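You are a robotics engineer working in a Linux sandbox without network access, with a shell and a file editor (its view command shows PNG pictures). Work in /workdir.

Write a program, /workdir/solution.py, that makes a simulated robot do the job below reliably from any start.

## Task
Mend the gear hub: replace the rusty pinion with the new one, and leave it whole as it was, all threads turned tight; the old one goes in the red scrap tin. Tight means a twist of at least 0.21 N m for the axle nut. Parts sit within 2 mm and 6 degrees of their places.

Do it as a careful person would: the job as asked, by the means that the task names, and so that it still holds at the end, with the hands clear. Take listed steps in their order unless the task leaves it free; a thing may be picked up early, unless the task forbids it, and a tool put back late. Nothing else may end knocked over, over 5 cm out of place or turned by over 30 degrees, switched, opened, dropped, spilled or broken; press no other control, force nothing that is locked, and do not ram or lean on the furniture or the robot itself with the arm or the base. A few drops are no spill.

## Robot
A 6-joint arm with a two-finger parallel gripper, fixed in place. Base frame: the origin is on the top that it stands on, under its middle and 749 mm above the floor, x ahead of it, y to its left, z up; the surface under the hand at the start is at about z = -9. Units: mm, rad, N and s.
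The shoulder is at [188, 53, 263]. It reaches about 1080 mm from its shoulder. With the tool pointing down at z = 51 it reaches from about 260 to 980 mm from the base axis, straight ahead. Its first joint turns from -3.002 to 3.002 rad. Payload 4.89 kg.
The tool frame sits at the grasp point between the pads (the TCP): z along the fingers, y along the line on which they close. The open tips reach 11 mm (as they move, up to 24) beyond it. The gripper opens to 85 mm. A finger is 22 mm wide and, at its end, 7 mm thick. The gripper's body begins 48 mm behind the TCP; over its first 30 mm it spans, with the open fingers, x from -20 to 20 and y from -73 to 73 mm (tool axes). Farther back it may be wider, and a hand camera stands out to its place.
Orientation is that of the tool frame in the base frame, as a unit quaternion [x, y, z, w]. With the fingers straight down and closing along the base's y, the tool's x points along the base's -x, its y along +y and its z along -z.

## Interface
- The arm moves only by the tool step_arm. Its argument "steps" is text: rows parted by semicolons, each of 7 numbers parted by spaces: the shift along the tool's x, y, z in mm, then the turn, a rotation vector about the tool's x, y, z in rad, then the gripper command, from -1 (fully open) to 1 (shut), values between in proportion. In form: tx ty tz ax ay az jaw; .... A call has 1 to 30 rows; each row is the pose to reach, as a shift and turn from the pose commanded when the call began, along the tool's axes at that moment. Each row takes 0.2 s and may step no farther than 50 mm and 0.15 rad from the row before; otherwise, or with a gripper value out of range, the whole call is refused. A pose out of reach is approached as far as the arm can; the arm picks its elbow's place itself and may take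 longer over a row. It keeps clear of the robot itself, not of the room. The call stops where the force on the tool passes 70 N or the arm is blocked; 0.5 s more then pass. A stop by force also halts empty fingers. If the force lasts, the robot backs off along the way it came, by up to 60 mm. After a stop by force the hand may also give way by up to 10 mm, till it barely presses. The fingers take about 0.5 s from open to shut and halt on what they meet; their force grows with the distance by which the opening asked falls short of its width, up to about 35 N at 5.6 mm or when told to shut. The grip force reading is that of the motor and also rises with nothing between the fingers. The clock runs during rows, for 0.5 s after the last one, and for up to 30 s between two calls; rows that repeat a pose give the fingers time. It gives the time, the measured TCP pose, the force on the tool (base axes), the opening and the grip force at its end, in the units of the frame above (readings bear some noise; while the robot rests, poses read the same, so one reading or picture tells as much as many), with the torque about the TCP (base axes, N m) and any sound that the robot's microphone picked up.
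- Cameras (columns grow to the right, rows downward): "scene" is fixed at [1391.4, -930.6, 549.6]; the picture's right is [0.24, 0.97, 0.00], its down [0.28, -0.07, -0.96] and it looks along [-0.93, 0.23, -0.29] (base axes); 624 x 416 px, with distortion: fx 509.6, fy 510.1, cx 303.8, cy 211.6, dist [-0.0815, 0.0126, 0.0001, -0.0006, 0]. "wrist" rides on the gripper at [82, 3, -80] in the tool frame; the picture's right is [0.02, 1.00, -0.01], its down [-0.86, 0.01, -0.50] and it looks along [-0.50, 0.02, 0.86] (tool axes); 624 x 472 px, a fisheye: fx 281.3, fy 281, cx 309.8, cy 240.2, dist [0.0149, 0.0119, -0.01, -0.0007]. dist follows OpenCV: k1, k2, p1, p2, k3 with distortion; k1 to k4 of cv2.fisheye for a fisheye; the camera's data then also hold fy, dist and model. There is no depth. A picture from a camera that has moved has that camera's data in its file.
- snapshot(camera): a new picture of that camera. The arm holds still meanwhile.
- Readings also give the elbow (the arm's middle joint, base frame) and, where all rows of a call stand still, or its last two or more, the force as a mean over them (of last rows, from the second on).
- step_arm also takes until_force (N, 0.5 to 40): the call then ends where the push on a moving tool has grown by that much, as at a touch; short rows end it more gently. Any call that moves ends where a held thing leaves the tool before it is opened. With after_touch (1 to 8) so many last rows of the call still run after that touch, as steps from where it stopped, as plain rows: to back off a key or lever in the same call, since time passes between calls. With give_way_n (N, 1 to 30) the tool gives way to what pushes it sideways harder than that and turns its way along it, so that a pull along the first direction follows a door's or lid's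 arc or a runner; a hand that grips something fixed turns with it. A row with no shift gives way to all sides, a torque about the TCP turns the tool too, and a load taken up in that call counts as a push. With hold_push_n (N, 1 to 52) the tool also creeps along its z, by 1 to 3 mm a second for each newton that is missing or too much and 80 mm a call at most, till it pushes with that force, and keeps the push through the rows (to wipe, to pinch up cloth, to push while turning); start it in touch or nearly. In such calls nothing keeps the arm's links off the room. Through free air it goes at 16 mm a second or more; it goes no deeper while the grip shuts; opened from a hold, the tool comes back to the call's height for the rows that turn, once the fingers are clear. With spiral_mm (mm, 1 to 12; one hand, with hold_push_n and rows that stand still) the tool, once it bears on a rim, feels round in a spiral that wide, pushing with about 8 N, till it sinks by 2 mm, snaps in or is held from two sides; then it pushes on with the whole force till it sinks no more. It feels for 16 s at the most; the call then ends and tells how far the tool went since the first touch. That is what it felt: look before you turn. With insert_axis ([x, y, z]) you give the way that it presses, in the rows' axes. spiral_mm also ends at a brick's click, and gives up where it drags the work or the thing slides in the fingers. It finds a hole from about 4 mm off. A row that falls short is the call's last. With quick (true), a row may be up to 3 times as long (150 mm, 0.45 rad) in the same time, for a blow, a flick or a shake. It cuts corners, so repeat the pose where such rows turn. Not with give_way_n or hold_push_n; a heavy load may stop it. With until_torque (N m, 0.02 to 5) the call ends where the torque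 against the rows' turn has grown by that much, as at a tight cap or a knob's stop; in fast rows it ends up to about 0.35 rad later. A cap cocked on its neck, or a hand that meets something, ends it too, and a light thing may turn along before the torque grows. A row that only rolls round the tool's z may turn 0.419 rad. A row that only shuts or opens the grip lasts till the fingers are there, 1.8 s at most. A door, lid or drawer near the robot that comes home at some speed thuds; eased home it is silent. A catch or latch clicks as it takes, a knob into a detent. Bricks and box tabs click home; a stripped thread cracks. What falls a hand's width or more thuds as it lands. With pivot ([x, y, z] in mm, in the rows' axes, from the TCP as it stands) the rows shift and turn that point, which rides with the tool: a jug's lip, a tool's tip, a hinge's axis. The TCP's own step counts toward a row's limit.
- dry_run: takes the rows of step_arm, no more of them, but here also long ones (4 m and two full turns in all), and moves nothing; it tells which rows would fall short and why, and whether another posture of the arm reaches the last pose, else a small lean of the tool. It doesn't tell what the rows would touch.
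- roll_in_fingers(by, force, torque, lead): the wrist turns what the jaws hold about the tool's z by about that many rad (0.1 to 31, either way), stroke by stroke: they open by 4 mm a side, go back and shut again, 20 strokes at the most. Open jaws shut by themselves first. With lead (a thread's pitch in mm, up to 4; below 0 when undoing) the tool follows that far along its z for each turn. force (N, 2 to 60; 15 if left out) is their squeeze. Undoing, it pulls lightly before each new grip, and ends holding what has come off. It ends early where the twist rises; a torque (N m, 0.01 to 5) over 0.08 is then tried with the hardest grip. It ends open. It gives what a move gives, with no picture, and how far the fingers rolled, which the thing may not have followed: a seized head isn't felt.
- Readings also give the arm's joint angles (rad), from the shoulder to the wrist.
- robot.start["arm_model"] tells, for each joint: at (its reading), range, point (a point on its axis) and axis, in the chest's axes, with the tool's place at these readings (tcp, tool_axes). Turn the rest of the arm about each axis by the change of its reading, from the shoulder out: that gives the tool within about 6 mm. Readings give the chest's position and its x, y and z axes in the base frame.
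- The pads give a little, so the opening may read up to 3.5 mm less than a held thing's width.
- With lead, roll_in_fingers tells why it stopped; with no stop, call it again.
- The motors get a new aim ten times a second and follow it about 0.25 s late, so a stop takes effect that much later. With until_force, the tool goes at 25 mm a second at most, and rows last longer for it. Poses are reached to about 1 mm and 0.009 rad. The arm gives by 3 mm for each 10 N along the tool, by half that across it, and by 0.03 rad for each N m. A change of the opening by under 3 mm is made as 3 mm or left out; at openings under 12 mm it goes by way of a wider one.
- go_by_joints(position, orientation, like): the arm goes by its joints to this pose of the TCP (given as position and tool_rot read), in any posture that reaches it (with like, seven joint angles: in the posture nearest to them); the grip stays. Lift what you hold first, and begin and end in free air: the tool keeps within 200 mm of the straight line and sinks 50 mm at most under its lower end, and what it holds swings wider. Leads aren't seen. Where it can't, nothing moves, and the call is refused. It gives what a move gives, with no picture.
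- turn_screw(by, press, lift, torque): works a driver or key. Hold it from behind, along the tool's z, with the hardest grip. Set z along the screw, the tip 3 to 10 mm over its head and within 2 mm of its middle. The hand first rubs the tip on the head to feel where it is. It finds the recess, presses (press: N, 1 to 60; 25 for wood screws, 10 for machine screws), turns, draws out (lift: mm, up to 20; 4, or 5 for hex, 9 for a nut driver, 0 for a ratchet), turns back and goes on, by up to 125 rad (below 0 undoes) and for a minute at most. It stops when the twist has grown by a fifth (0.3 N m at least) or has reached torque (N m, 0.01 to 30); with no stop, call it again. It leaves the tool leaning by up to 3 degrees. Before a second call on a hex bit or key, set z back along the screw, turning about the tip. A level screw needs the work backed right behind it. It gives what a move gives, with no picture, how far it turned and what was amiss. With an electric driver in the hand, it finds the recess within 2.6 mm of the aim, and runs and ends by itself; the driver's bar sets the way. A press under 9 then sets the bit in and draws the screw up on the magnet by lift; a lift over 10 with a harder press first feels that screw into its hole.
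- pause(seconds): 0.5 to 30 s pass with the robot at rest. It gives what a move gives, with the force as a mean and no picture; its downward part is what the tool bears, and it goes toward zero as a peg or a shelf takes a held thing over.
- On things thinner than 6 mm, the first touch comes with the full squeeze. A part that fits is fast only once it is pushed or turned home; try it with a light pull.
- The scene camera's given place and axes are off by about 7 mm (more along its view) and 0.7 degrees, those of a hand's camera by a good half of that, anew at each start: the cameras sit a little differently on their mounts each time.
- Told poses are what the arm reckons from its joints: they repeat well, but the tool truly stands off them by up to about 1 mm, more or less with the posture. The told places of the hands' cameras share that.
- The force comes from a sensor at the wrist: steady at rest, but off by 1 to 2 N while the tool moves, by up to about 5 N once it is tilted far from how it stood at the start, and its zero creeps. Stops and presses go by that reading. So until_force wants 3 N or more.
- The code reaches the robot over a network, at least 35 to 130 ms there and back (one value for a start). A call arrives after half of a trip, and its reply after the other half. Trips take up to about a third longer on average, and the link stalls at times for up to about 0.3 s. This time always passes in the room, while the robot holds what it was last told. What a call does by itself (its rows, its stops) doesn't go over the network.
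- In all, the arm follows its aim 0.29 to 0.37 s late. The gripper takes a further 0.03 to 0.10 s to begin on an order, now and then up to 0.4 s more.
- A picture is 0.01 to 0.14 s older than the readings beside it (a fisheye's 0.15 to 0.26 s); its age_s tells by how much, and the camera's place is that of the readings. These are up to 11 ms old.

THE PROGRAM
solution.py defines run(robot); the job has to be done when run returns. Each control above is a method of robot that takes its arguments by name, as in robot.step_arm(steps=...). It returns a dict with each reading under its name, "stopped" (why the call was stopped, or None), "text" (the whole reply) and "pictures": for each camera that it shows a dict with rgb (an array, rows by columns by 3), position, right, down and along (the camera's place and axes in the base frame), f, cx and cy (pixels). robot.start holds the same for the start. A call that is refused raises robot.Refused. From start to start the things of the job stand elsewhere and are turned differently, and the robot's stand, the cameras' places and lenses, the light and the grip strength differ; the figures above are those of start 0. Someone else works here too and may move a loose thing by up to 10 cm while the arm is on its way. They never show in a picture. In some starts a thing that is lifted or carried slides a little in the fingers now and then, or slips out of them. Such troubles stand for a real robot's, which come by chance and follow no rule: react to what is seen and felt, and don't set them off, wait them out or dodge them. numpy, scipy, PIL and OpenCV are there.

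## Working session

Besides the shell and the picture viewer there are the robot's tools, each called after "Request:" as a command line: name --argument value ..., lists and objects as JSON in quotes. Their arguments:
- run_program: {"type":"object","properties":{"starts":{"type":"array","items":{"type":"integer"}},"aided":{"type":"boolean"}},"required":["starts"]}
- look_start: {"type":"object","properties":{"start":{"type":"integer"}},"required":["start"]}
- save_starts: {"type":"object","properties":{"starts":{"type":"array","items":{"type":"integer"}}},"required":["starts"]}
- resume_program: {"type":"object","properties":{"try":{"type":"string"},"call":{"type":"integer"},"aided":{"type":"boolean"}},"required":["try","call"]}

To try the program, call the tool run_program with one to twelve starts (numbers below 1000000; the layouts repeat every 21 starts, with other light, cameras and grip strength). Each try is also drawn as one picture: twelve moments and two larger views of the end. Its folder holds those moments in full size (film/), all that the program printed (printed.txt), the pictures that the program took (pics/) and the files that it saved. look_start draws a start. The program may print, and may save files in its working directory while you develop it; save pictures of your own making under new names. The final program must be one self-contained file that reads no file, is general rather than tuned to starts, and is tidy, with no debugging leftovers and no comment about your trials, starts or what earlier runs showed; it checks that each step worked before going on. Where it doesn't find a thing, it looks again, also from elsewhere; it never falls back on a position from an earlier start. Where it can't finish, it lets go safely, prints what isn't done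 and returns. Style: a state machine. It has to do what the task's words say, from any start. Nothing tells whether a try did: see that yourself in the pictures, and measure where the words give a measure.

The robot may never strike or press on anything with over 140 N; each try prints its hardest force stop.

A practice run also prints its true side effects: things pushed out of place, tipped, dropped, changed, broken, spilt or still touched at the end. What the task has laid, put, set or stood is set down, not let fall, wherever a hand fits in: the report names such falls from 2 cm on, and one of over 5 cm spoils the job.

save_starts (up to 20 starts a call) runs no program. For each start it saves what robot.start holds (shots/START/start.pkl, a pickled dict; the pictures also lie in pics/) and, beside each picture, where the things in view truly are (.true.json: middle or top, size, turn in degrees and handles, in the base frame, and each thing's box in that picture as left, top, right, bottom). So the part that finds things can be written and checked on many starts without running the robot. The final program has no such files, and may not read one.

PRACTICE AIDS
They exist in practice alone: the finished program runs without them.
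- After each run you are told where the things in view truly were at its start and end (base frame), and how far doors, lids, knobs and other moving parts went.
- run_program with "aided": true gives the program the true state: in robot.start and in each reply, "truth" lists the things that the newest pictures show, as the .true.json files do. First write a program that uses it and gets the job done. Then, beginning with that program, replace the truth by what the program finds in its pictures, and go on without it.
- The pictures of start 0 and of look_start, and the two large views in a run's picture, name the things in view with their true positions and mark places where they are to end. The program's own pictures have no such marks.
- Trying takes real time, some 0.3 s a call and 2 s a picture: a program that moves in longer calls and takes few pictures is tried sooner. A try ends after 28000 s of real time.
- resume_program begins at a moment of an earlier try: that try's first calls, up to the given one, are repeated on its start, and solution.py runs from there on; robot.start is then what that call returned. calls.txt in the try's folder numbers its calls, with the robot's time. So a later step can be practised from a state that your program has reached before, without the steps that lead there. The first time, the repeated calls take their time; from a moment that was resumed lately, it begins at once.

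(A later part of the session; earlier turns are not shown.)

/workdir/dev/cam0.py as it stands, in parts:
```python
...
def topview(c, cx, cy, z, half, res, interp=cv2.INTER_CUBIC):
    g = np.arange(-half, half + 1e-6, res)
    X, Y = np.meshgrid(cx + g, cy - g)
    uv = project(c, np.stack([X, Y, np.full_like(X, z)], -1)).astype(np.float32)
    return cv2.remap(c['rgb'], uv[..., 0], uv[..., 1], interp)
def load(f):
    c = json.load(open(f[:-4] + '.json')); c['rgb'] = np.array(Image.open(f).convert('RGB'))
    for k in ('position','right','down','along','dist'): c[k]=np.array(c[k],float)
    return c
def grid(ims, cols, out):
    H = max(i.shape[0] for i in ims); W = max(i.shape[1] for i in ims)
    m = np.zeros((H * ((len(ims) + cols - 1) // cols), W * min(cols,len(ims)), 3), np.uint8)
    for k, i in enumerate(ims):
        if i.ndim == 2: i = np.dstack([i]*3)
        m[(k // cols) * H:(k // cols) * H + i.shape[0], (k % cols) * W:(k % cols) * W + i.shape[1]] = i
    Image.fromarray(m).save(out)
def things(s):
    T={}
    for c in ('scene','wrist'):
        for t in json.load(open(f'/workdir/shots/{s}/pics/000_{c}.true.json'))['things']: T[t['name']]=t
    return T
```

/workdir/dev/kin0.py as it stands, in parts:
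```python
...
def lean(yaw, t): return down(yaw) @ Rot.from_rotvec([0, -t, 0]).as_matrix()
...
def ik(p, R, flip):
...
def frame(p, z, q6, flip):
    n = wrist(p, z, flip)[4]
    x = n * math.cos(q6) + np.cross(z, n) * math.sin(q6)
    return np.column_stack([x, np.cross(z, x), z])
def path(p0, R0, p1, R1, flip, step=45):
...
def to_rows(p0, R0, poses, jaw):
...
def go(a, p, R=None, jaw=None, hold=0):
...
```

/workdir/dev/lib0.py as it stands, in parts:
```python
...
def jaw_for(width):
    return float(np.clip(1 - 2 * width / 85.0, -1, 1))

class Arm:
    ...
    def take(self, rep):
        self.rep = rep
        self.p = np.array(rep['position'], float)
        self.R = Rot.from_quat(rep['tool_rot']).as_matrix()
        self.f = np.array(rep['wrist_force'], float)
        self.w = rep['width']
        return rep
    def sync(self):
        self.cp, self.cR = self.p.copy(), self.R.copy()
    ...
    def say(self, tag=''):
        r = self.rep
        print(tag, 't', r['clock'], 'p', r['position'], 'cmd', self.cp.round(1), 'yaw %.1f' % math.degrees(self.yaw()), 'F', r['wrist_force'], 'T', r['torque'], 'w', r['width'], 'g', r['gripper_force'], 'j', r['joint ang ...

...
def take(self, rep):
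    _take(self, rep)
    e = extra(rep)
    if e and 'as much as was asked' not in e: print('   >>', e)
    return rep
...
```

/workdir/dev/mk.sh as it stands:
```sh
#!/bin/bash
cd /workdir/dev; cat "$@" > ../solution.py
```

Request:
run_program --starts '[10]' --aided true

```text
start 10: the program ran to its end; ended at 58 s after 282 calls; force stops 0; side effects: none; picture: runs/013_start10/film.png
truly, at the start (base frame, mm): hub holder middle [431.0, -279.0, 52.0], turned 161.0 degrees; new pinion middle [225.0, -264.0, 4.0], turned 91.0 degrees; hub shell middle [431.0, -279.0, 48.0], turned 161.0 degrees; sprocket middle [431.0, -279.0, 88.0], turned 161.0 degrees; axle nut middle [431.0, -279.0, 99.0], turned 161.0 degrees; hub scrap top [470.0, -100.0, -5.0], turned -161.0 degrees; green spares dish middle [236.0, -249.0, -2.0], turned 162.0 degrees; red scrap tin middle [470.0, -100.0, 6.0], turned -161.0 degrees
truly, at the end (base frame, mm): hub holder middle [431.0, -279.0, 52.0], turned 161.0 degrees; new pinion middle [225.0, -264.0, 4.0], turned 91.0 degrees; hub shell middle [431.0, -279.0, 48.0], turned 161.0 degrees; sprocket middle [431.0, -279.0, 88.0], turned 161.0 degrees; axle nut middle [431.0, -279.0, 99.0], turned 161.0 degrees; hub scrap top [470.0, -100.0, -5.0], turned -161.0 degrees
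999a', '300a', '250a', '270a', '290a', '999a']
az -85 z 140 t 11 ['999a', '999a', '999a', '280a', '210a', '230a', '330a']
az -85 z 25 t 22 ['999a', '999a', '280a', '220a', '260a', '290a', '999a']
az -85 z 140 t 22 ['999a', '999a', '360a', '250a', '140a', '150a', '999a']
az -85 z 25 t 33 ['999a', '999a', '250a', '220a', '260a', '290a', '999a']
az -85 z 140 t 33 ['999a', '999a', '999b', '999b', '140a', '150a', '999a']
   >> out of reach, approached as far as the arm can: row 1 (row 1: the arm would meet the robot's body; short by 6.0 mm and 0.017 rad)
 t 34.0 p [66.0, -398.9, 231.4] cmd [  66.  -398.9  231.4] yaw -89.1 F [0.4, 0.4, -0.2] T [-0.05, 0.06, 0.0] w 42.0 g 0.1 j -1.899 -0.344 
az -105 z 25 t 0 ['999a', '999a', '999a', '999a', '999a', '999a', '999a']
az -105 z 90 t 0 ['999a', '999a', '999a', '999a', '999a', '999a', '999a']
az -105 z 180 t 0 ['999a', '999a', '999a', '999a', '999a', '999a', '999a']
 t 40.3 p [461.6, -0.3, 229.2] cmd [460.   0. 230.] yaw -0.1 F [0.6, 0.4, -0.5] T [-0.06, 0.07, 0.01] w 42.0 g 0.0 j -0.342 -0.34 
az 0 z 25 t 0 ['190a', '190a', '190a', '190a', '190a', '190a', '200a']
az 0 z 90 t 0 ['180a', '180a', '190a', '180a', '180a', '180a', '180a']
az 0 z 180 t 0 ['200a', '190a', '190a', '190a', '200a', '190a', '200a']
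 t 45.1 p [344.6, 282.6, 230.0] cmd [342.8 282.8 230. ] yaw 44.9 F [0.8, -0.5, -0.6] T [0.08, 0.11, 0.0] w 42.0 g 0.0 j 0.443 -0.339 
az 45 z 25 t 0 ['210a', '210a', '190a', '190a', '210a', '210a', '200a']
az 45 z 90 t 0 ['180a', '180a', '190a', '180a', '180a', '180a', '180a']
az 45 z 180 t 0 ['200a', '190a', '190a', '190a', '200a', '190a', '200a']
az 45 z 25 t 11 ['220a', '200a', '160a', '170a', '190a', '220a', '240a']
az 45 z 140 t 11 ['230a', '200a', '180a', '160a', '160a', '170a', '220a']
az 45 z 25 t 22 ['240a', '180a', '130a', '160a', '180a', '220a', '280a']
az 45 z 140 t 22 ['250a', '200a', '160a', '130a', '140a', '150a', '260a']
az 45 z 25 t 33 ['250a', '180a', 'ok', '150a', '170a', '220a', '320a']
az 45 z 140 t 33 ['270a', '200a', '999b', '999b', '140a', '150a', '300a']
 t 54.8 p [165.3, 386.5, 230.4] cmd [163.5 386.4 230. ] yaw 74.9 F [2.0, -0.2, 0.6] T [0.05, 0.29, -0.01] w 42.0 g 0.1 j 0.965 -0.344 
az 75 z 25 t 0 ['190a', '210a', '200a', '190a', '190a', '210a', '200a']
az 75 z 90 t 0 ['180a', '180a', '190a', '180a', '180a', '180a', '180a']
az 75 z 180 t 0 ['210a', '190a', '190a', '190a', '210a', '190a', '200a']
{"the arm would meet the robot's body": 'a', 'joint 4 at its end (1 is at the shoulder)': 'b'}
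```

```bash
cd /workdir/runs/; d=$(ls -d * | tail -1); cat $d/printed.txt | tr -d "'," | cut -c1-250 | head -36
```

```text
 t 1.7 p [387.8 -229.8 229.9] cmd [ 387.7 -229.4  230. ] yaw -143.7 F [1.1 -0.3 1.0] T [0.03 0.14 0.01] w 42.0 g 0.0 j -0.951 -1.583 
direct t 6.7 p [387.6 -229.6 229.6] cmd [ 387.6 -229.6  229.6] yaw -143.7 F [0.6 0.1 0.3] T [-0.01 0.08 -0.01] w 42.0 g 0.0 j -0.955 1.557 
[-0.955 0.325 0.0 1.765 -1.051 -1.569 1.557]
 t 10.3 p [387.8 -229.7 230.0] cmd [ 387.7 -229.4  230. ] yaw -35.2 F [0.3 0.1 -0.6] T [-0.01 0.05 -0.01] w 42.0 g 0.1 j -0.951 -0.337 
az -35 z 25 t 0 [190a 190a 200a 190a 190a 190a 190a]
az -35 z 90 t 0 [180a 180a 190a 180a 180a 180a 180a]
az -35 z 180 t 0 [210a 190a 190a 190a 210a 190a 200a]
az -35 z 25 t 11 [250a 200a 190a 160a 160a 190a 240a]
az -35 z 140 t 11 [230a 200a 180a 160a 160a 170a 220a]
az -35 z 25 t 22 [270a 210a 190a 150a ok 170a 280a]
az -35 z 140 t 22 [250a 200a 160a 130a 130a 150a 260a]
az -35 z 25 t 33 [280a 220a 190a 140a ok 160a 320a]
az -35 z 140 t 33 [270a 200a 999b 999b 130a 150a 300a]
 t 20.9 p [260.2 -345.9 230.4] cmd [ 260.  -346.4  230. ] yaw -60.1 F [0.7 0.0 0.1] T [0.0 0.11 0.0] w 42.0 g 0.1 j -1.388 -0.339 
az -60 z 25 t 0 [230a 270a 290a 250a 230a 270a 250a]
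az -60 z 90 t 0 [220a 230a 260a 250a 220a 230a 240a]
az -60 z 180 t 0 [210a 190a 190a 190a 210a 190a 200a]
 t 25.1 p [94.7 -397.0 231.3] cmd [  94.9 -398.5  230. ] yaw -85.1 F [1.1 0.8 -0.4] T [-0.12 0.17 -0.01] w 42.0 g 0.0 j -1.827 -0.342 
az -85 z 25 t 0 [310a 310a 310a 310a 310a 310a 310a]
az -85 z 90 t 0 [340a 340a 340a 340a 340a 340a 340a]
az -85 z 180 t 0 [270a 270a 270a 270a 270a 270a 270a]
az -85 z 25 t 11 [999a 999a 300a 250a 270a 290a 999a]
az -85 z 140 t 11 [999a 999a 999a 280a 210a 230a 330a]
az -85 z 25 t 22 [999a 999a 280a 220a 260a 290a 999a]
az -85 z 140 t 22 [999a 999a 360a 250a 140a 150a 999a]
az -85 z 25 t 33 [999a 999a 250a 220a 260a 290a 999a]
az -85 z 140 t 33 [999a 999a 999b 999b 140a 150a 999a]
   >> out of reach approached as far as the arm can: row 1 (row 1: the arm would meet the robots body; short by 6.0 mm and 0.017 rad)
 t 34.0 p [66.0 -398.9 231.4] cmd [  66.  -398.9  231.4] yaw -89.1 F [0.4 0.4 -0.2] T [-0.05 0.06 0.0] w 42.0 g 0.1 j -1.899 -0.344 
az -105 z 25 t 0 [999a 999a 999a 999a 999a 999a 999a]
az -105 z 90 t 0 [999a 999a 999a 999a 999a 999a 999a]
az -105 z 180 t 0 [999a 999a 999a 999a 999a 999a 999a]
 t 40.3 p [461.6 -0.3 229.2] cmd [460.   0. 230.] yaw -0.1 F [0.6 0.4 -0.5] T [-0.06 0.07 0.01] w 42.0 g 0.0 j -0.342 -0.34 
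az 0 z 25 t 0 [190a 190a 190a 190a 190a 190a 200a]
az 0 z 90 t 0 [180a 180a 190a 180a 180a 180a 180a]
az 0 z 180 t 0 [200a 190a 190a 190a 200a 190a 200a]
```

```bash
cd /workdir/dev; python3 -c "
from cam0 import *
ims=[]
for s in (1,6,7,10,11,12,14,19):
    d=pickle.load(open(f'../shots/{s}/start.pkl','rb'))
    im=topview(d['pictures']['scene'],0,-60,100,280,1.25).copy()
    px=lambda p:(int((p[0]+280)/1.25),int((220-p[1])/1.25))
    for x in range(-200,300,100):
        for y in range(-300,300,100): cv2.circle(im,px((x,y)),2 if (x,y)!=(0,0) else 5,(255,255,0),-1)
    cv2.circle(im,px(things(s)['new pinion']['centre']),3,(255,0,255),-1)
    cv2.putText(im,str(s),(5,20),0,0.7,(255,255,255),2)
    ims.append(np.clip(im*1.5,0,255).astype('uint8'))
grid(ims,4,'/tmp/a.png')
"
```

```text
(no output)
```

View /tmp/a.png

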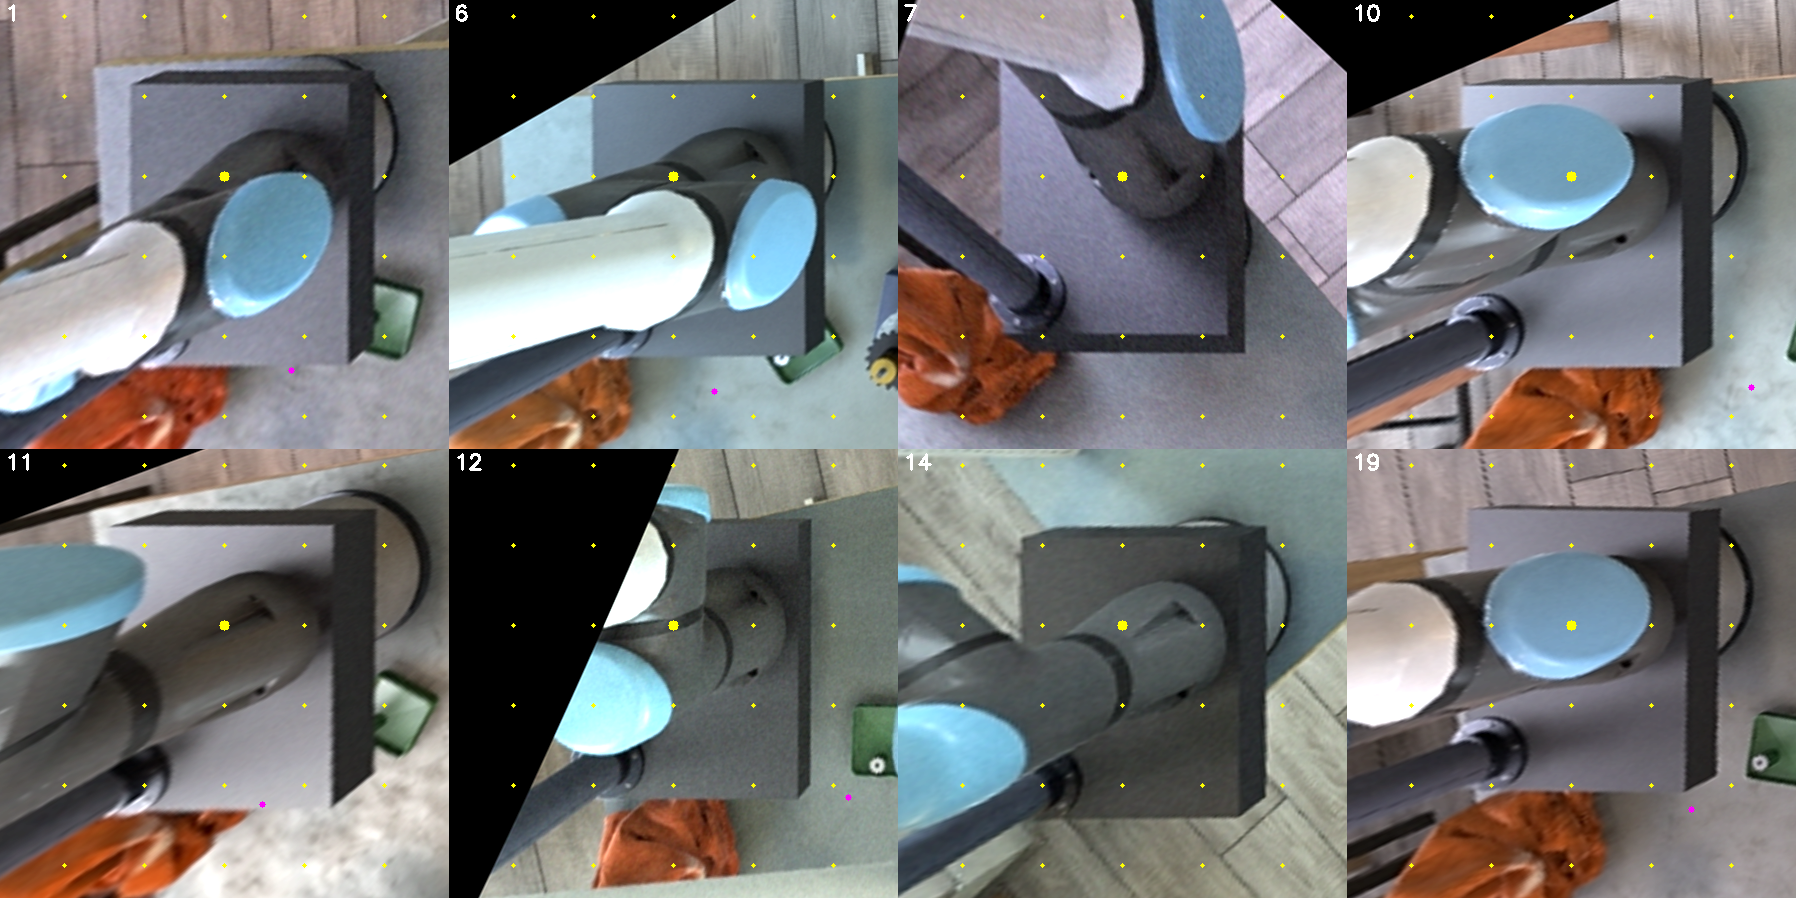

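```bash
cd /workdir/dev; cat > e12.py <<'EOF'
LO = np.array([-2.96, -1.65, 0, 0.04, -1.15, -2.96, -3.04]); HI = np.array([2.96, 1.95, 0, 2.86, 4.76, 2.96, 3.04])
def run(robot):
    a = Arm(robot)
    rng = np.random.default_rng(int(abs(a.p[0] * 10)))
    out = []
    for flip in (1, -1):
        A = math.radians(-20); p = np.array([60 + 400 * math.cos(A), 400 * math.sin(A), 240])
        if flip == 1: go(a, [*a.cp[:2], 340]); go(a, p + [0, 0, 100])
        go(a, p, frame(p, -Z, -1.57, 1), jaw=jaw_for(34)); a.say()
        if flip < 0:
            a.take(robot.go_by_joints(position=list(p), orientation=list(Rot.from_matrix(a.cR).as_quat()), like=list(ik(p, a.cR, -1)))); a.sync()
        go(a, p, frame(p, -Z, 0, flip))
        k = 0
        while k < 350:
            az = math.radians(rng.choice([rng.uniform(-100, 90), rng.uniform(-100, -30)])); z = rng.choice([rng.uniform(15, 70), rng.uniform(15, 260)])
            t = math.radians(rng.choice([0, 11, rng.uniform(-55, 30)])); R = lean(rng.uniform(-3.14, 3.14), t)
            r0 = rng.choice([380, 480]) if az < -1.2 or flip > 0 else 350
            P = [np.array([60 + r * math.cos(az), r * math.sin(az), z]) for r in np.arange(r0, r0 - 240, -10)]
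            q = ik(P[0], R, flip)
            if (q < LO).any() or (q > HI).any(): continue
            ps = path(a.cp, a.cR, P[0], R, flip)
            pre = [ps[int(len(ps) * j / 6)] for j in range(1, 6)]
            try: rep = robot.dry_run(steps=to_rows(a.cp, a.cR, pre + [(p_, R) for p_ in P], a.jaw))
            except robot.Refused: continue
            k += 1
            out.append((flip, P, R, rep.get('would fall short')))
    pickle.dump(out, open('scan.pkl', 'wb'))
EOF
./mk.sh lib0.py kin0.py e12.py
```

```text
(no output)
```

Request:
run_program --starts '[10,15]' --aided true

```text
start 10: the program ran to its end; ended at 110 s after 707 calls; force stops 0; side effects: none; picture: runs/014_start10/film.png
truly, at the start (base frame, mm): hub holder middle [431.0, -279.0, 52.0], turned 161.0 degrees; new pinion middle [225.0, -264.0, 4.0], turned 91.0 degrees; hub shell middle [431.0, -279.0, 48.0], turned 161.0 degrees; sprocket middle [431.0, -279.0, 88.0], turned 161.0 degrees; axle nut middle [431.0, -279.0, 99.0], turned 161.0 degrees; hub scrap top [470.0, -100.0, -5.0], turned -161.0 degrees; green spares dish middle [236.0, -249.0, -2.0], turned 162.0 degrees; red scrap tin middle [470.0, -100.0, 6.0], turned -161.0 degrees
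truly, at the end (base frame, mm): hub holder middle [431.0, -279.0, 52.0], turned 161.0 degrees; new pinion middle [225.0, -264.0, 4.0], turned 91.0 degrees; hub shell middle [431.0, -279.0, 48.0], turned 161.0 degrees; sprocket middle [431.0, -279.0, 88.0], turned 161.0 degrees; axle nut middle [431.0, -279.0, 99.0], turned 161.0 degrees; hub scrap top [470.0, -100.0, -5.0], turned -161.0 degrees; red scrap tin middle [470.0, -100.0, 6.0], turned -161.0 degrees; green spares dish middle [236.0, -249.0, -2.0], turned 162.0 degrees
 t 4.7 p [436.2, -137.1, 239.8] cmd [ 435.9 -136.8  240. ] yaw -129.6 F [0.8, -0.4, 0.8] T [0.05, 0.12, 0.0] w 34.4 g 0.1 j -0.691 -1.571 
 t 56.7 p [436.2, -136.9, 240.2] cmd [ 435.9 -136.8  240. ] yaw -129.6 F [1.0, 0.0, 0.2] T [-0.02, 0.14, 0.0] w 34.4 g 0.1 j -0.691 -1.571

start 15: the program ran to its end; ended at 81 s after 707 calls; force stops 0; side effects: none; picture: runs/014_start15/film.png
truly, at the start (base frame, mm): hub holder middle [261.0, -362.0, 61.0], turned 174.0 degrees; new pinion middle [89.0, -260.0, 11.0], turned 75.0 degrees; hub shell middle [261.0, -362.0, 57.0], turned 174.0 degrees; sprocket middle [261.0, -362.0, 98.0], turned 174.0 degrees; axle nut middle [261.0, -362.0, 110.0], turned -59.0 degrees; hub scrap top [500.0, -285.0, 3.0], turned 170.0 degrees; red scrap tin middle [500.0, -285.0, 13.0], turned 170.0 degrees; green spares dish middle [101.0, -255.0, 5.0], turned -168.0 degrees; leaflet middle [589.0, -495.0, 123.0], turned 172.0 degrees; orange half middle [277.0, -751.0, 180.0], turned -115.0 degrees
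truly, at the end (base frame, mm): hub holder middle [261.0, -362.0, 61.0], turned 174.0 degrees; new pinion middle [89.0, -260.0, 11.0], turned 75.0 degrees; hub shell middle [261.0, -362.0, 57.0], turned 174.0 degrees; sprocket middle [261.0, -362.0, 98.0], turned 174.0 degrees; axle nut middle [261.0, -362.0, 110.0], turned -59.0 degrees; hub scrap top [500.0, -285.0, 3.0], turned 170.0 degrees; red scrap tin middle [500.0, -285.0, 13.0], turned 170.0 degrees; leaflet middle [589.0, -495.0, 123.0], turned 172.0 degrees; green spares dish middle [101.0, -255.0, 5.0], turned -168.0 degrees
 t 5.0 p [436.0, -136.7, 240.2] cmd [ 435.9 -136.8  240. ] yaw -129.6 F [0.2, -0.2, 0.7] T [0.05, 0.03, 0.01] w 34.4 g 0.0 j -0.695 -1.574 
 t 42.6 p [436.0, -136.4, 239.7] cmd [ 435.9 -136.8  240. ] yaw -129.6 F [0.0, 0.1, 0.4] T [0.0, 0.0, 0.01] w 34.4 g 0.0 j -0.689 -1.569
```

Request:
save_starts --starts '[32,53,74,24,45,66,22,43,40,61,29,50]'

```text
shots/32: start.pkl, pics/000_scene.true.json, pics/000_wrist.true.json
shots/53: start.pkl, pics/000_scene.true.json, pics/000_wrist.true.json
shots/74: start.pkl, pics/000_scene.true.json, pics/000_wrist.true.json
shots/24: start.pkl, pics/000_scene.true.json, pics/000_wrist.true.json
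shots/45: start.pkl, pics/000_scene.true.json, pics/000_wrist.true.json
shots/66: start.pkl, pics/000_scene.true.json, pics/000_wrist.true.json
shots/22: start.pkl, pics/000_scene.true.json, pics/000_wrist.true.json
shots/43: start.pkl, pics/000_scene.true.json, pics/000_wrist.true.json
shots/40: start.pkl, pics/000_scene.true.json, pics/000_wrist.true.json
shots/61: start.pkl, pics/000_scene.true.json, pics/000_wrist.true.json
shots/29: start.pkl, pics/000_scene.true.json, pics/000_wrist.true.json
shots/50: start.pkl, pics/000_scene.true.json, pics/000_wrist.true.json
```

```bash
cd /workdir/dev; ls ../runs/*/scan.pkl; python3 -c "
from cam0 import *
for s in (11,32,53,74,3,24,45,66,1,22,43,19,40,61,8,29,50):
    T=things(s); d=pickle.load(open(f'../shots/{s}/start.pkl','rb'))
    print(s,d['position'],d['pictures']['scene']['position'].round(),[(T[n].get('centre',T[n].get('top')),T[n]['yaw'],T[n].get('tilt'),T[n]['size'][0]) for n in ('hub holder','new pinion','hub scrap') if n in T])
" | sed 's/\.0//g'
```

```text
../runs/014_start10/scan.pkl
../runs/014_start15/scan.pkl
11 [556.9, -73.9, 342] [988. 448. 603.] [([349, -170, 53], -163, 0, 150), ([48, -224, 4], -4, 0, 20), ([506, -91, -4], -173, None, 90)]
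32 [312.8, -555.9, 323.8] [1089.  249.  463.] [([349, -170, 53], -163, 0, 150), ([48, -224, 4], -4, 0, 20), ([506, -91, -4], -173, None, 90)]
53 [623.5, 143.3, 318.2] [1046.  519.  351.] [([349, -170, 53], -163, 0, 150), ([48, -224, 4], -4, 0, 20), ([506, -91, -4], -173, None, 90)]
74 [548.7, -26.9, 329.7] [1138.  392.  359.] [([349, -170, 53], -163, 0, 150), ([48, -224, 4], -4, 0, 20), ([506, -91, -4], -173, None, 90)]
3 [481.9, 286.9, 364.4] [902. 733. 719.] [([371, -13, 61], -104, 0, 159), ([184, -93, 9], 41, 0, 21), ([275, 211, 0], -92, None, 91)]
24 [458.2, 202.4, 348.3] [1014. 1257.  473.] [([371, -13, 61], -104, 0, 159), ([184, -93, 9], 41, 0, 21), ([275, 211, 0], -92, None, 91)]
45 [436.1, -217.2, 375.1] [ 292.  636. 1358.] [([371, -13, 61], -104, 0, 159), ([184, -93, 9], 41, 0, 21), ([275, 211, 0], -92, None, 91)]
66 [472.5, 362.8, 357] [1193. 1134.  402.] [([371, -13, 61], -104, 0, 159), ([184, -93, 9], 41, 0, 21), ([275, 211, 0], -92, None, 91)]
1 [305.9, -308.4, 363.1] [1027.  576.  962.] [([322, -155, 57], -138, 0, 150), ([84, -243, 9], -60, 0, 20), ([541, -159, 1], -174, None, 88)]
22 [612, 62.6, 293.8] [-254.  146. 1143.] [([322, -155, 57], -138, 0, 150), ([541, -159, 1], -174, None, 88)]
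43 [400.6, -206.5, 357.6] [985. 348. 634.] [([322, -155, 57], -138, 0, 150), ([84, -243, 9], -60, 0, 20), ([541, -159, 1], -174, None, 88)]
19 [333.9, -381.6, 349.2] [1029.  250.  823.] [([341, -58, 61], -153, 0, 164), ([150, -230, 7], 174, 0, 21), ([527, -103, -1], -171, None, 92)]
40 [489.2, -64.1, 403.5] [1208.   72.  693.] [([341, -58, 61], -153, 0, 164), ([150, -230, 7], 174, 0, 21), ([527, -103, -1], -171, None, 92)]
61 [607.9, -8.4, 319] [1202.  360.  502.] [([341, -58, 61], -153, 0, 164), ([150, -230, 7], 174, 0, 21), ([527, -103, -1], -171, None, 92)]
8 [311.5, -358.3, 290.8] [  33. -824.  797.] [([484, -507, 53], -8, 0, 148), ([736, -457, 5], -109, 0, 19), ([292, -395, -3], -2, None, 93)]
29 [28.5, -628.9, 282.3] [ -220. -1048.   357.] [([484, -507, 53], -8, 0, 148), ([736, -457, 5], -109, 0, 19)]
50 [183.3, -511.8, 307.1] [  44. -908.  754.] [([484, -507, 53], -8, 0, 148), ([736, -458, 5], -109, 0, 19), ([291, -395, -3], -2, None, 93)]
```

```bash
cd /workdir; ls; ls dev; cat dev/lib0.py; cat dev/kin0.py; cat dev/cam0.py; cat dev/mk.sh
```

```text
dev
pics
runs
shots
solution.py
start0
cam0.py
e1.py
e10.py
e11.py
e12.py
e2.py
e3.py
e4.py
e5.py
e6.py
e7.py
e8.py
e9.py
h1.py
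kin0.py
lib0.py
mk.sh
mont.py
import math, json, pickle
import numpy as np
import cv2
from scipy.spatial.transform import Rotation as Rot

def down(yaw):
    """Tool pointing down, its x (the camera's side) at this heading."""
    c, s = math.cos(yaw), math.sin(yaw)
    return np.array([[c, s, 0], [s, -c, 0], [0, 0, -1.0]])

def jaw_for(width):
    return float(np.clip(1 - 2 * width / 85.0, -1, 1))

class Arm:
    def __init__(self, robot):
        self.r = robot
        self.jaw = jaw_for(robot.start['width']) if robot.start['gripper_force'] < 5 else 1.0
        self.take(robot.start)
        self.cp, self.cR = self.p.copy(), self.R.copy()
    def take(self, rep):
        self.rep = rep
        self.p = np.array(rep['position'], float)
        self.R = Rot.from_quat(rep['tool_rot']).as_matrix()
        self.f = np.array(rep['wrist_force'], float)
        self.w = rep['width']
        return rep
    def sync(self):
        self.cp, self.cR = self.p.copy(), self.R.copy()
    def yaw(self):
        return math.atan2(self.R[1, 0], self.R[0, 0])
    def move(self, p=None, R=None, jaw=None, step=45, astep=0.14, hold=0, verbose=False, **kw):
        p = self.cp if p is None else np.array(p, float)
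        R = self.cR if R is None else R
        if jaw is not None: self.jaw = jaw
        while True:
            d = self.cR.T @ (p - self.cp)
            a = Rot.from_matrix(self.cR.T @ R).as_rotvec()
            n = max(1, math.ceil(np.linalg.norm(d) / step), math.ceil(np.linalg.norm(a) / astep))
            m = min(n, 30 - hold)
            ts = [(i + 1) / n for i in range(m)]
            ts += [ts[-1]] * hold
            rows = ';'.join(' '.join('%.4f' % v for v in [*(d * t), *(a * t), self.jaw]) for t in ts)
            rep = self.take(self.r.step_arm(steps=rows, **kw))
            t = ts[-1]
            self.cp = self.cp + self.cR @ (d * t)
            self.cR = self.cR @ Rot.from_rotvec(a * t).as_matrix()
            if verbose: print(rep['text'])
            if rep['stopped'] or 'out of reach' in rep['text'] or 'hold_push_n' in kw or 'give_way_n' in kw:
                self.sync(); return rep
            if m == n: return rep
    def snap(self, cam='wrist'):
        rep = self.r.snapshot(camera=cam)
        self.srep = rep
        return rep['pictures'][cam]
    def say(self, tag=''):
        r = self.rep
        print(tag, 't', r['clock'], 'p', r['position'], 'cmd', self.cp.round(1), 'yaw %.1f' % math.degrees(self.yaw()), 'F', r['wrist_force'], 'T', r['torque'], 'w', r['width'], 'g', r['gripper_force'], 'j', r['joint angles'][0], r['joint angles'][-1], (r['stopped'] or '')[:16])

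CAM = np.array([82, 3, -80.0]); ALONG = np.array([-0.5, 0.02, 0.865])
def look_pose(target, dist, yaw, tilt):
    R = down(yaw) @ Rot.from_rotvec([0, -tilt, 0]).as_matrix()
    cam = np.array(target, float) - dist * (R @ ALONG)
    return cam - R @ CAM, R

def truth(rep):
    t = rep.get('truth')
    if isinstance(t, dict): t = t.get('things', t)
    return {x['name']: x for x in t}

def tip(w):
    return 11 + math.sqrt(57.5 ** 2 - (w / 2 - 5.5) ** 2) - 44
STD = ('clock', 'position', 'tool_rot', 'wrist_force', 'torque', 'width', 'gripper_force', 'joint angles', 'elbow', 'chest', 'joints allow', 'mean force', 'stops so far')
def extra(rep):
    return ' | '.join(l for l in rep['text'].split('\n') if not l.startswith(STD))
_take = Arm.take
def take(self, rep):
    _take(self, rep)
    e = extra(rep)
    if e and 'as much as was asked' not in e: print('   >>', e)
    return rep
Arm.take = take
def tsay(a, *names):
    a.snap()
    T = truth(a.srep)
    for n, x in T.items():
        if any(k in n for k in names): print('      T', {k: v for k, v in x.items() if k != 'box'})
    return T

def rows_call(a, rows, **kw):
    """rows: (dx, dy, dz, roll, jaw) in tool axes"""
    txt = ';'.join('%.3f %.3f %.3f 0 0 %.4f %.4f' % tuple(r) for r in rows)
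    rep = a.take(a.r.step_arm(steps=txt, **kw))
    r = rows[-1]; a.jaw = r[4]
    if rep['stopped'] or 'out of reach' in rep['text'] or 'hold_push_n' in kw or 'give_way_n' in kw: a.sync()
    else:
        a.cp = a.cp + a.cR @ np.array(r[:3]); a.cR = a.cR @ Rot.from_rotvec([0, 0, r[3]]).as_matrix()
    return rep
def roll_rows(by, dz, jaw, step=0.41):
    n = max(1, math.ceil(abs(by) / step))
    return [(0, 0, dz * (i + 1) / n, by * (i + 1) / n, jaw) for i in range(n)]
def j7(a): return a.rep['joint angles'][-1]
import re
Z = np.array([0, 0, 1.0]); COL = np.array([60.0, 0, 263]); SIDE, L1, L2, D5, D6 = 134.0, 425.0, 392.0, 100.0, 242.0
def lean(yaw, t): return down(yaw) @ Rot.from_rotvec([0, -t, 0]).as_matrix()
def wrist(p, z, flip):
    w = p - D6 * z - COL
    r = math.hypot(w[0], w[1])
    q1 = math.atan2(w[1], w[0]) - math.asin(min(1, SIDE / r))
    d = np.array([math.cos(q1), math.sin(q1), 0]); l = np.cross(Z, d)
    q5 = math.acos(z @ l) * flip
    return w, q1, d, q5, np.cross(l, z) / math.sin(q5)
def ik(p, R, flip):
    z = R[:, 2]
    w, q1, d, q5, n = wrist(np.array(p, float), z, flip)
    e = w + D5 * n
    rho, h = e @ d, e[2]
    D = math.hypot(rho, h)
    q3 = math.pi - math.acos(np.clip((L1**2 + L2**2 - D * D) / (2 * L1 * L2), -1, 1))
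    q2 = math.atan2(rho, h) - math.acos(np.clip((L1**2 + D * D - L2**2) / (2 * L1 * D), -1, 1))
    q4 = (q2 + q3 - math.atan2(n[2], -n @ d) + 1.335) % (2 * math.pi) - 1.335
    q6 = math.atan2(R[:, 0] @ np.cross(z, n), R[:, 0] @ n)
    return np.array([q1, q2, 0, q3, q4, q5, q6])
def fk(q):
    q1, q2, _, q3, q4, q5, q6 = q
    d = np.array([math.cos(q1), math.sin(q1), 0]); l = np.cross(Z, d)
    phi = q2 + q3 - q4
    n = -d * math.cos(phi) + Z * math.sin(phi)
    w = COL + SIDE * l + L1 * (d * math.sin(q2) + Z * math.cos(q2)) + L2 * (d * math.sin(q2 + q3) + Z * math.cos(q2 + q3)) - D5 * n
    z = l * math.cos(q5) + np.cross(n, l) * math.sin(q5)
    x = n * math.cos(q6) + np.cross(z, n) * math.sin(q6)
    return w + D6 * z, np.column_stack([x, np.cross(z, x), z])
def frame(p, z, q6, flip):
    n = wrist(p, z, flip)[4]
    x = n * math.cos(q6) + np.cross(z, n) * math.sin(q6)
    return np.column_stack([x, np.cross(z, x), z])
def path(p0, R0, p1, R1, flip, step=45):
    a, b = ik(p0, R0, flip)[6], ik(p1, R1, flip)[6]
    cyl = lambda p: np.array([math.hypot(p[0] - 60, p[1]), math.atan2(p[1], p[0] - 60), p[2]])
    c0, c1 = cyl(p0), cyl(p1)
    n = 1
    while True:
        out = []
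        for t in np.linspace(0, 1, n + 1):
            c = c0 + (c1 - c0) * t
            p = np.array([60 + c[0] * math.cos(c[1]), c[0] * math.sin(c[1]), c[2]])
            z = R0[:, 2] * (1 - t) + R1[:, 2] * t; z /= np.linalg.norm(z)
            out.append((p, frame(p, z, a + (b - a) * t, flip)))
        m = max(max(np.linalg.norm(u[0] - v[0]) / step, Rot.from_matrix(u[1].T @ v[1]).magnitude() / 0.14) for u, v in zip(out, out[1:]))
        if m <= 1: return out[1:]
        n = max(n + 1, int(n * m))
def to_rows(p0, R0, poses, jaw):
    rows = []; last = np.zeros(3)
    for p, R in poses:
        v = Rot.from_matrix(R0.T @ R).as_rotvec(); m = np.linalg.norm(v)
        if m > 1e-6:
            alt = v * (1 - 2 * math.pi / m)
            if np.linalg.norm(alt - last) < np.linalg.norm(v - last): v = alt
        last = v
        rows.append(' '.join('%.4f' % x for x in [*(R0.T @ (p - p0)), *v, jaw]))
    return ';'.join(rows)
def flipof(a): return 1 if a.rep['joint angles'][5] > 0 else -1
def go(a, p, R=None, jaw=None, hold=0):
    R = a.cR if R is None else R
    if jaw is not None: a.jaw = jaw
    ps = path(a.cp, a.cR, np.array(p, float), R, flipof(a)); ps += [ps[-1]] * hold
    while ps:
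        c, ps = ps[:30], ps[30:]
        rep = a.take(a.r.step_arm(steps=to_rows(a.cp, a.cR, c, a.jaw)))
        a.cp, a.cR = c[-1]
        if rep['stopped'] or 'out of reach' in rep['text']: a.sync(); return False
    return True
import numpy as np, cv2, json, pickle
from PIL import Image
def project(c, P):
    P = np.asarray(P, float)
    d = P - np.asarray(c['position'])
    x, y, z = d @ np.asarray(c['right']), d @ np.asarray(c['down']), d @ np.asarray(c['along'])
    k = c['dist']
    if c['model'] == 'fisheye':
        r = np.hypot(x, y) + 1e-9; t = np.arctan2(r, z); t2 = t * t
        s = t * (1 + t2 * (k[0] + t2 * (k[1] + t2 * (k[2] + t2 * k[3])))) / r
        s = np.where(t < 1.3, s, 1e3)
        u, v = x * s, y * s
    else:
        z = np.maximum(z, 1e-3); a, b = x / z, y / z; r2 = np.minimum(a * a + b * b, 1.5)
        s = 1 + r2 * (k[0] + r2 * (k[1] + r2 * k[4]))
        u = a * s + 2 * k[2] * a * b + k[3] * (r2 + 2 * a * a); v = b * s + k[2] * (r2 + 2 * b * b) + 2 * k[3] * a * b
    return np.stack([c['f'] * u + c['cx'], c['fy'] * v + c['cy']], -1)
def topview(c, cx, cy, z, half, res, interp=cv2.INTER_CUBIC):
    g = np.arange(-half, half + 1e-6, res)
    X, Y = np.meshgrid(cx + g, cy - g)
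    uv = project(c, np.stack([X, Y, np.full_like(X, z)], -1)).astype(np.float32)
    return cv2.remap(c['rgb'], uv[..., 0], uv[..., 1], interp)
def load(f):
    c = json.load(open(f[:-4] + '.json')); c['rgb'] = np.array(Image.open(f).convert('RGB'))
    for k in ('position','right','down','along','dist'): c[k]=np.array(c[k],float)
    return c
def grid(ims, cols, out):
    H = max(i.shape[0] for i in ims); W = max(i.shape[1] for i in ims)
    m = np.zeros((H * ((len(ims) + cols - 1) // cols), W * min(cols,len(ims)), 3), np.uint8)
    for k, i in enumerate(ims):
        if i.ndim == 2: i = np.dstack([i]*3)
        m[(k // cols) * H:(k // cols) * H + i.shape[0], (k % cols) * W:(k % cols) * W + i.shape[1]] = i
    Image.fromarray(m).save(out)
def things(s):
    T={}
    for c in ('scene','wrist'):
        for t in json.load(open(f'/workdir/shots/{s}/pics/000_{c}.true.json'))['things']: T[t['name']]=t
    return T
#!/bin/bash
cd /workdir/dev; cat "$@" > ../solution.py
```

```bash
cd /workdir; cat dev/h1.py; ls runs; ls shots; ls shots/0 shots/0/pics; cat shots/0/pics/*true.json | head -150
```

```text
n = math.radians(161); nv = np.array([math.cos(n), math.sin(n), 0]); H = np.array([430.8, -278.8, 0]); TZ = -8
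def pick(a, xy, ztip, w, op=12, top=215):
    a.move([xy[0], xy[1], max(a.cp[2], 150)], down(n), jaw=jaw_for(w + op))
    z = ztip + tip(w)
    a.move([xy[0], xy[1], z + 8]); 
    a.move([xy[0], xy[1], z], step=2, until_force=5); a.say('at')
    a.move(jaw=1); a.say('grip')
    a.move(a.cp + [0, 0, 6], step=1.5, until_force=25); a.say('lift')
    if a.rep['stopped']: raise SystemExit
    a.move(a.cp + [0, 0, 24], step=5, until_force=25); a.say('lift')
    if a.rep['stopped']: raise SystemExit
    a.move([a.cp[0], a.cp[1], top], step=20); a.say('up')
    if a.rep['stopped']: raise SystemExit
    return z
def place(a, xy, z):
    a.move([xy[0], xy[1], a.cp[2]])
    if a.rep['stopped']: raise SystemExit
    a.move([xy[0], xy[1], z + 5]); 
    a.move(a.cp - [0, 0, 10], step=1, until_force=4); a.say('down')
    a.move(jaw=-1)
    a.move(a.cp + [0, 0, 30]); 
def views(a, z, *names):
    a.move([a.cp[0], a.cp[1], 160])
    a.move([H[0], H[1], 160]);
    a.move([H[0], H[1], z]); tsay(a, *names)
    a.move(np.array([H[0], H[1], z]) - 70 * nv); a.snap()
    a.move([a.cp[0], a.cp[1], 160])
def exact(a, p, R=None):
    p = np.array(p, float)
    a.move(p, R)
    e = p - a.p
    a.move(a.cp + e * [1, 1, 0]); print('   exact', e.round(1), (p - a.p).round(1))
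def lean(yaw, t): return down(yaw) @ Rot.from_rotvec([0, -t, 0]).as_matrix()
002_start3
003_start3
004_start10
005_start10
006_start10
007_start10
008_start10
009_start10
010_start10
011_start10
012_start10
013_start10
014_start10
014_start15
0
1
10
11
12
13
14
15
16
17
18
19
2
22
24
29
3
32
4
40
43
45
5
50
53
6
61
66
7
74
8
9
shots/0:
pics
start.pkl

shots/0/pics:
000_scene.json
000_scene.png
000_scene.true.json
000_wrist.json
000_wrist.png
000_wrist.true.json
{"time_s": 0.0, "things": [{"name": "hub holder", "centre": [128.0, -559.0, 53.0], "size": [155.0, 116.0, 125.0], "yaw": 106.0, "tilt": 0, "foot_top_z": [-9.0, 116.0], "box": [299, 219, 368, 275]}, {"name": "new pinion", "centre": [40.0, -396.0, 3.0], "size": [20.0, 19.0, 16.0], "yaw": -83.0, "tilt": 0, "foot_top_z": [-5.0, 11.0], "box": [374, 238, 380, 246]}, {"name": "hub shell", "centre": [128.0, -559.0, 49.0], "size": [93.0, 93.0, 54.0], "yaw": 106.0, "tilt": 0, "foot_top_z": [22.0, 76.0], "box": [316, 234, 350, 258]}, {"name": "sprocket", "centre": [128.0, -559.0, 90.0], "size": [73.0, 73.0, 11.0], "yaw": 106.0, "tilt": 0, "foot_top_z": [84.0, 96.0], "box": [319, 226, 347, 236]}, {"name": "axle nut", "centre": [128.0, -559.0, 103.0], "size": [31.0, 29.0, 13.0], "yaw": -88.0, "tilt": 0, "foot_top_z": [97.0, 110.0], "box": [327, 220, 339, 228]}, {"name": "hub scrap", "top": [292.0, -665.0, -5.0], "size": [89.0, 89.0], "yaw": 111.0}, {"name": "red scrap tin", "centre": [292.0, -665.0, 6.0], "size": [95.0, 95.0, 30.0], "yaw": 111.0, "tilt": 0, "foot_top_z": [-9.0, 21.0], "box": [284, 271, 337, 305]}]}{"time_s": 0.0, "things": [{"name": "hub holder", "centre": [128.0, -559.0, 53.0], "size": [155.0, 116.0, 125.0], "yaw": 106.0, "tilt": 0, "foot_top_z": [-9.0, 116.0], "box": [111, -61, 268, 62]}, {"name": "new pinion",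 "centre": [40.0, -396.0, 3.0], "size": [20.0, 19.0, 16.0], "yaw": -83.0, "tilt": 0, "foot_top_z": [-5.0, 11.0], "box": [302, -73, 318, -58]}, {"name": "hub shell", "centre": [128.0, -559.0, 49.0], "size": [93.0, 93.0, 54.0], "yaw": 106.0, "tilt": 0, "foot_top_z": [22.0, 76.0], "box": [133, -56, 233, 33]}, {"name": "sprocket", "centre": [128.0, -559.0, 90.0], "size": [73.0, 73.0, 11.0], "yaw": 106.0, "tilt": 0, "foot_top_z": [84.0, 96.0], "box": [124, -59, 212, 17]}, {"name": "axle nut", "centre": [128.0, -559.0, 103.0], "size": [31.0, 29.0, 13.0], "yaw": -88.0, "tilt": 0, "foot_top_z": [97.0, 110.0], "box": [137, -48, 186, -7]}, {"name": "hub scrap", "top": [292.0, -665.0, -5.0], "size": [89.0, 89.0], "yaw": 111.0}, {"name": "red scrap tin", "centre": [292.0, -665.0, 6.0], "size": [95.0, 95.0, 30.0], "yaw": 111.0, "tilt": 0, "foot_top_z": [-9.0, 21.0], "box": [90, 59, 180, 152]}]}
```

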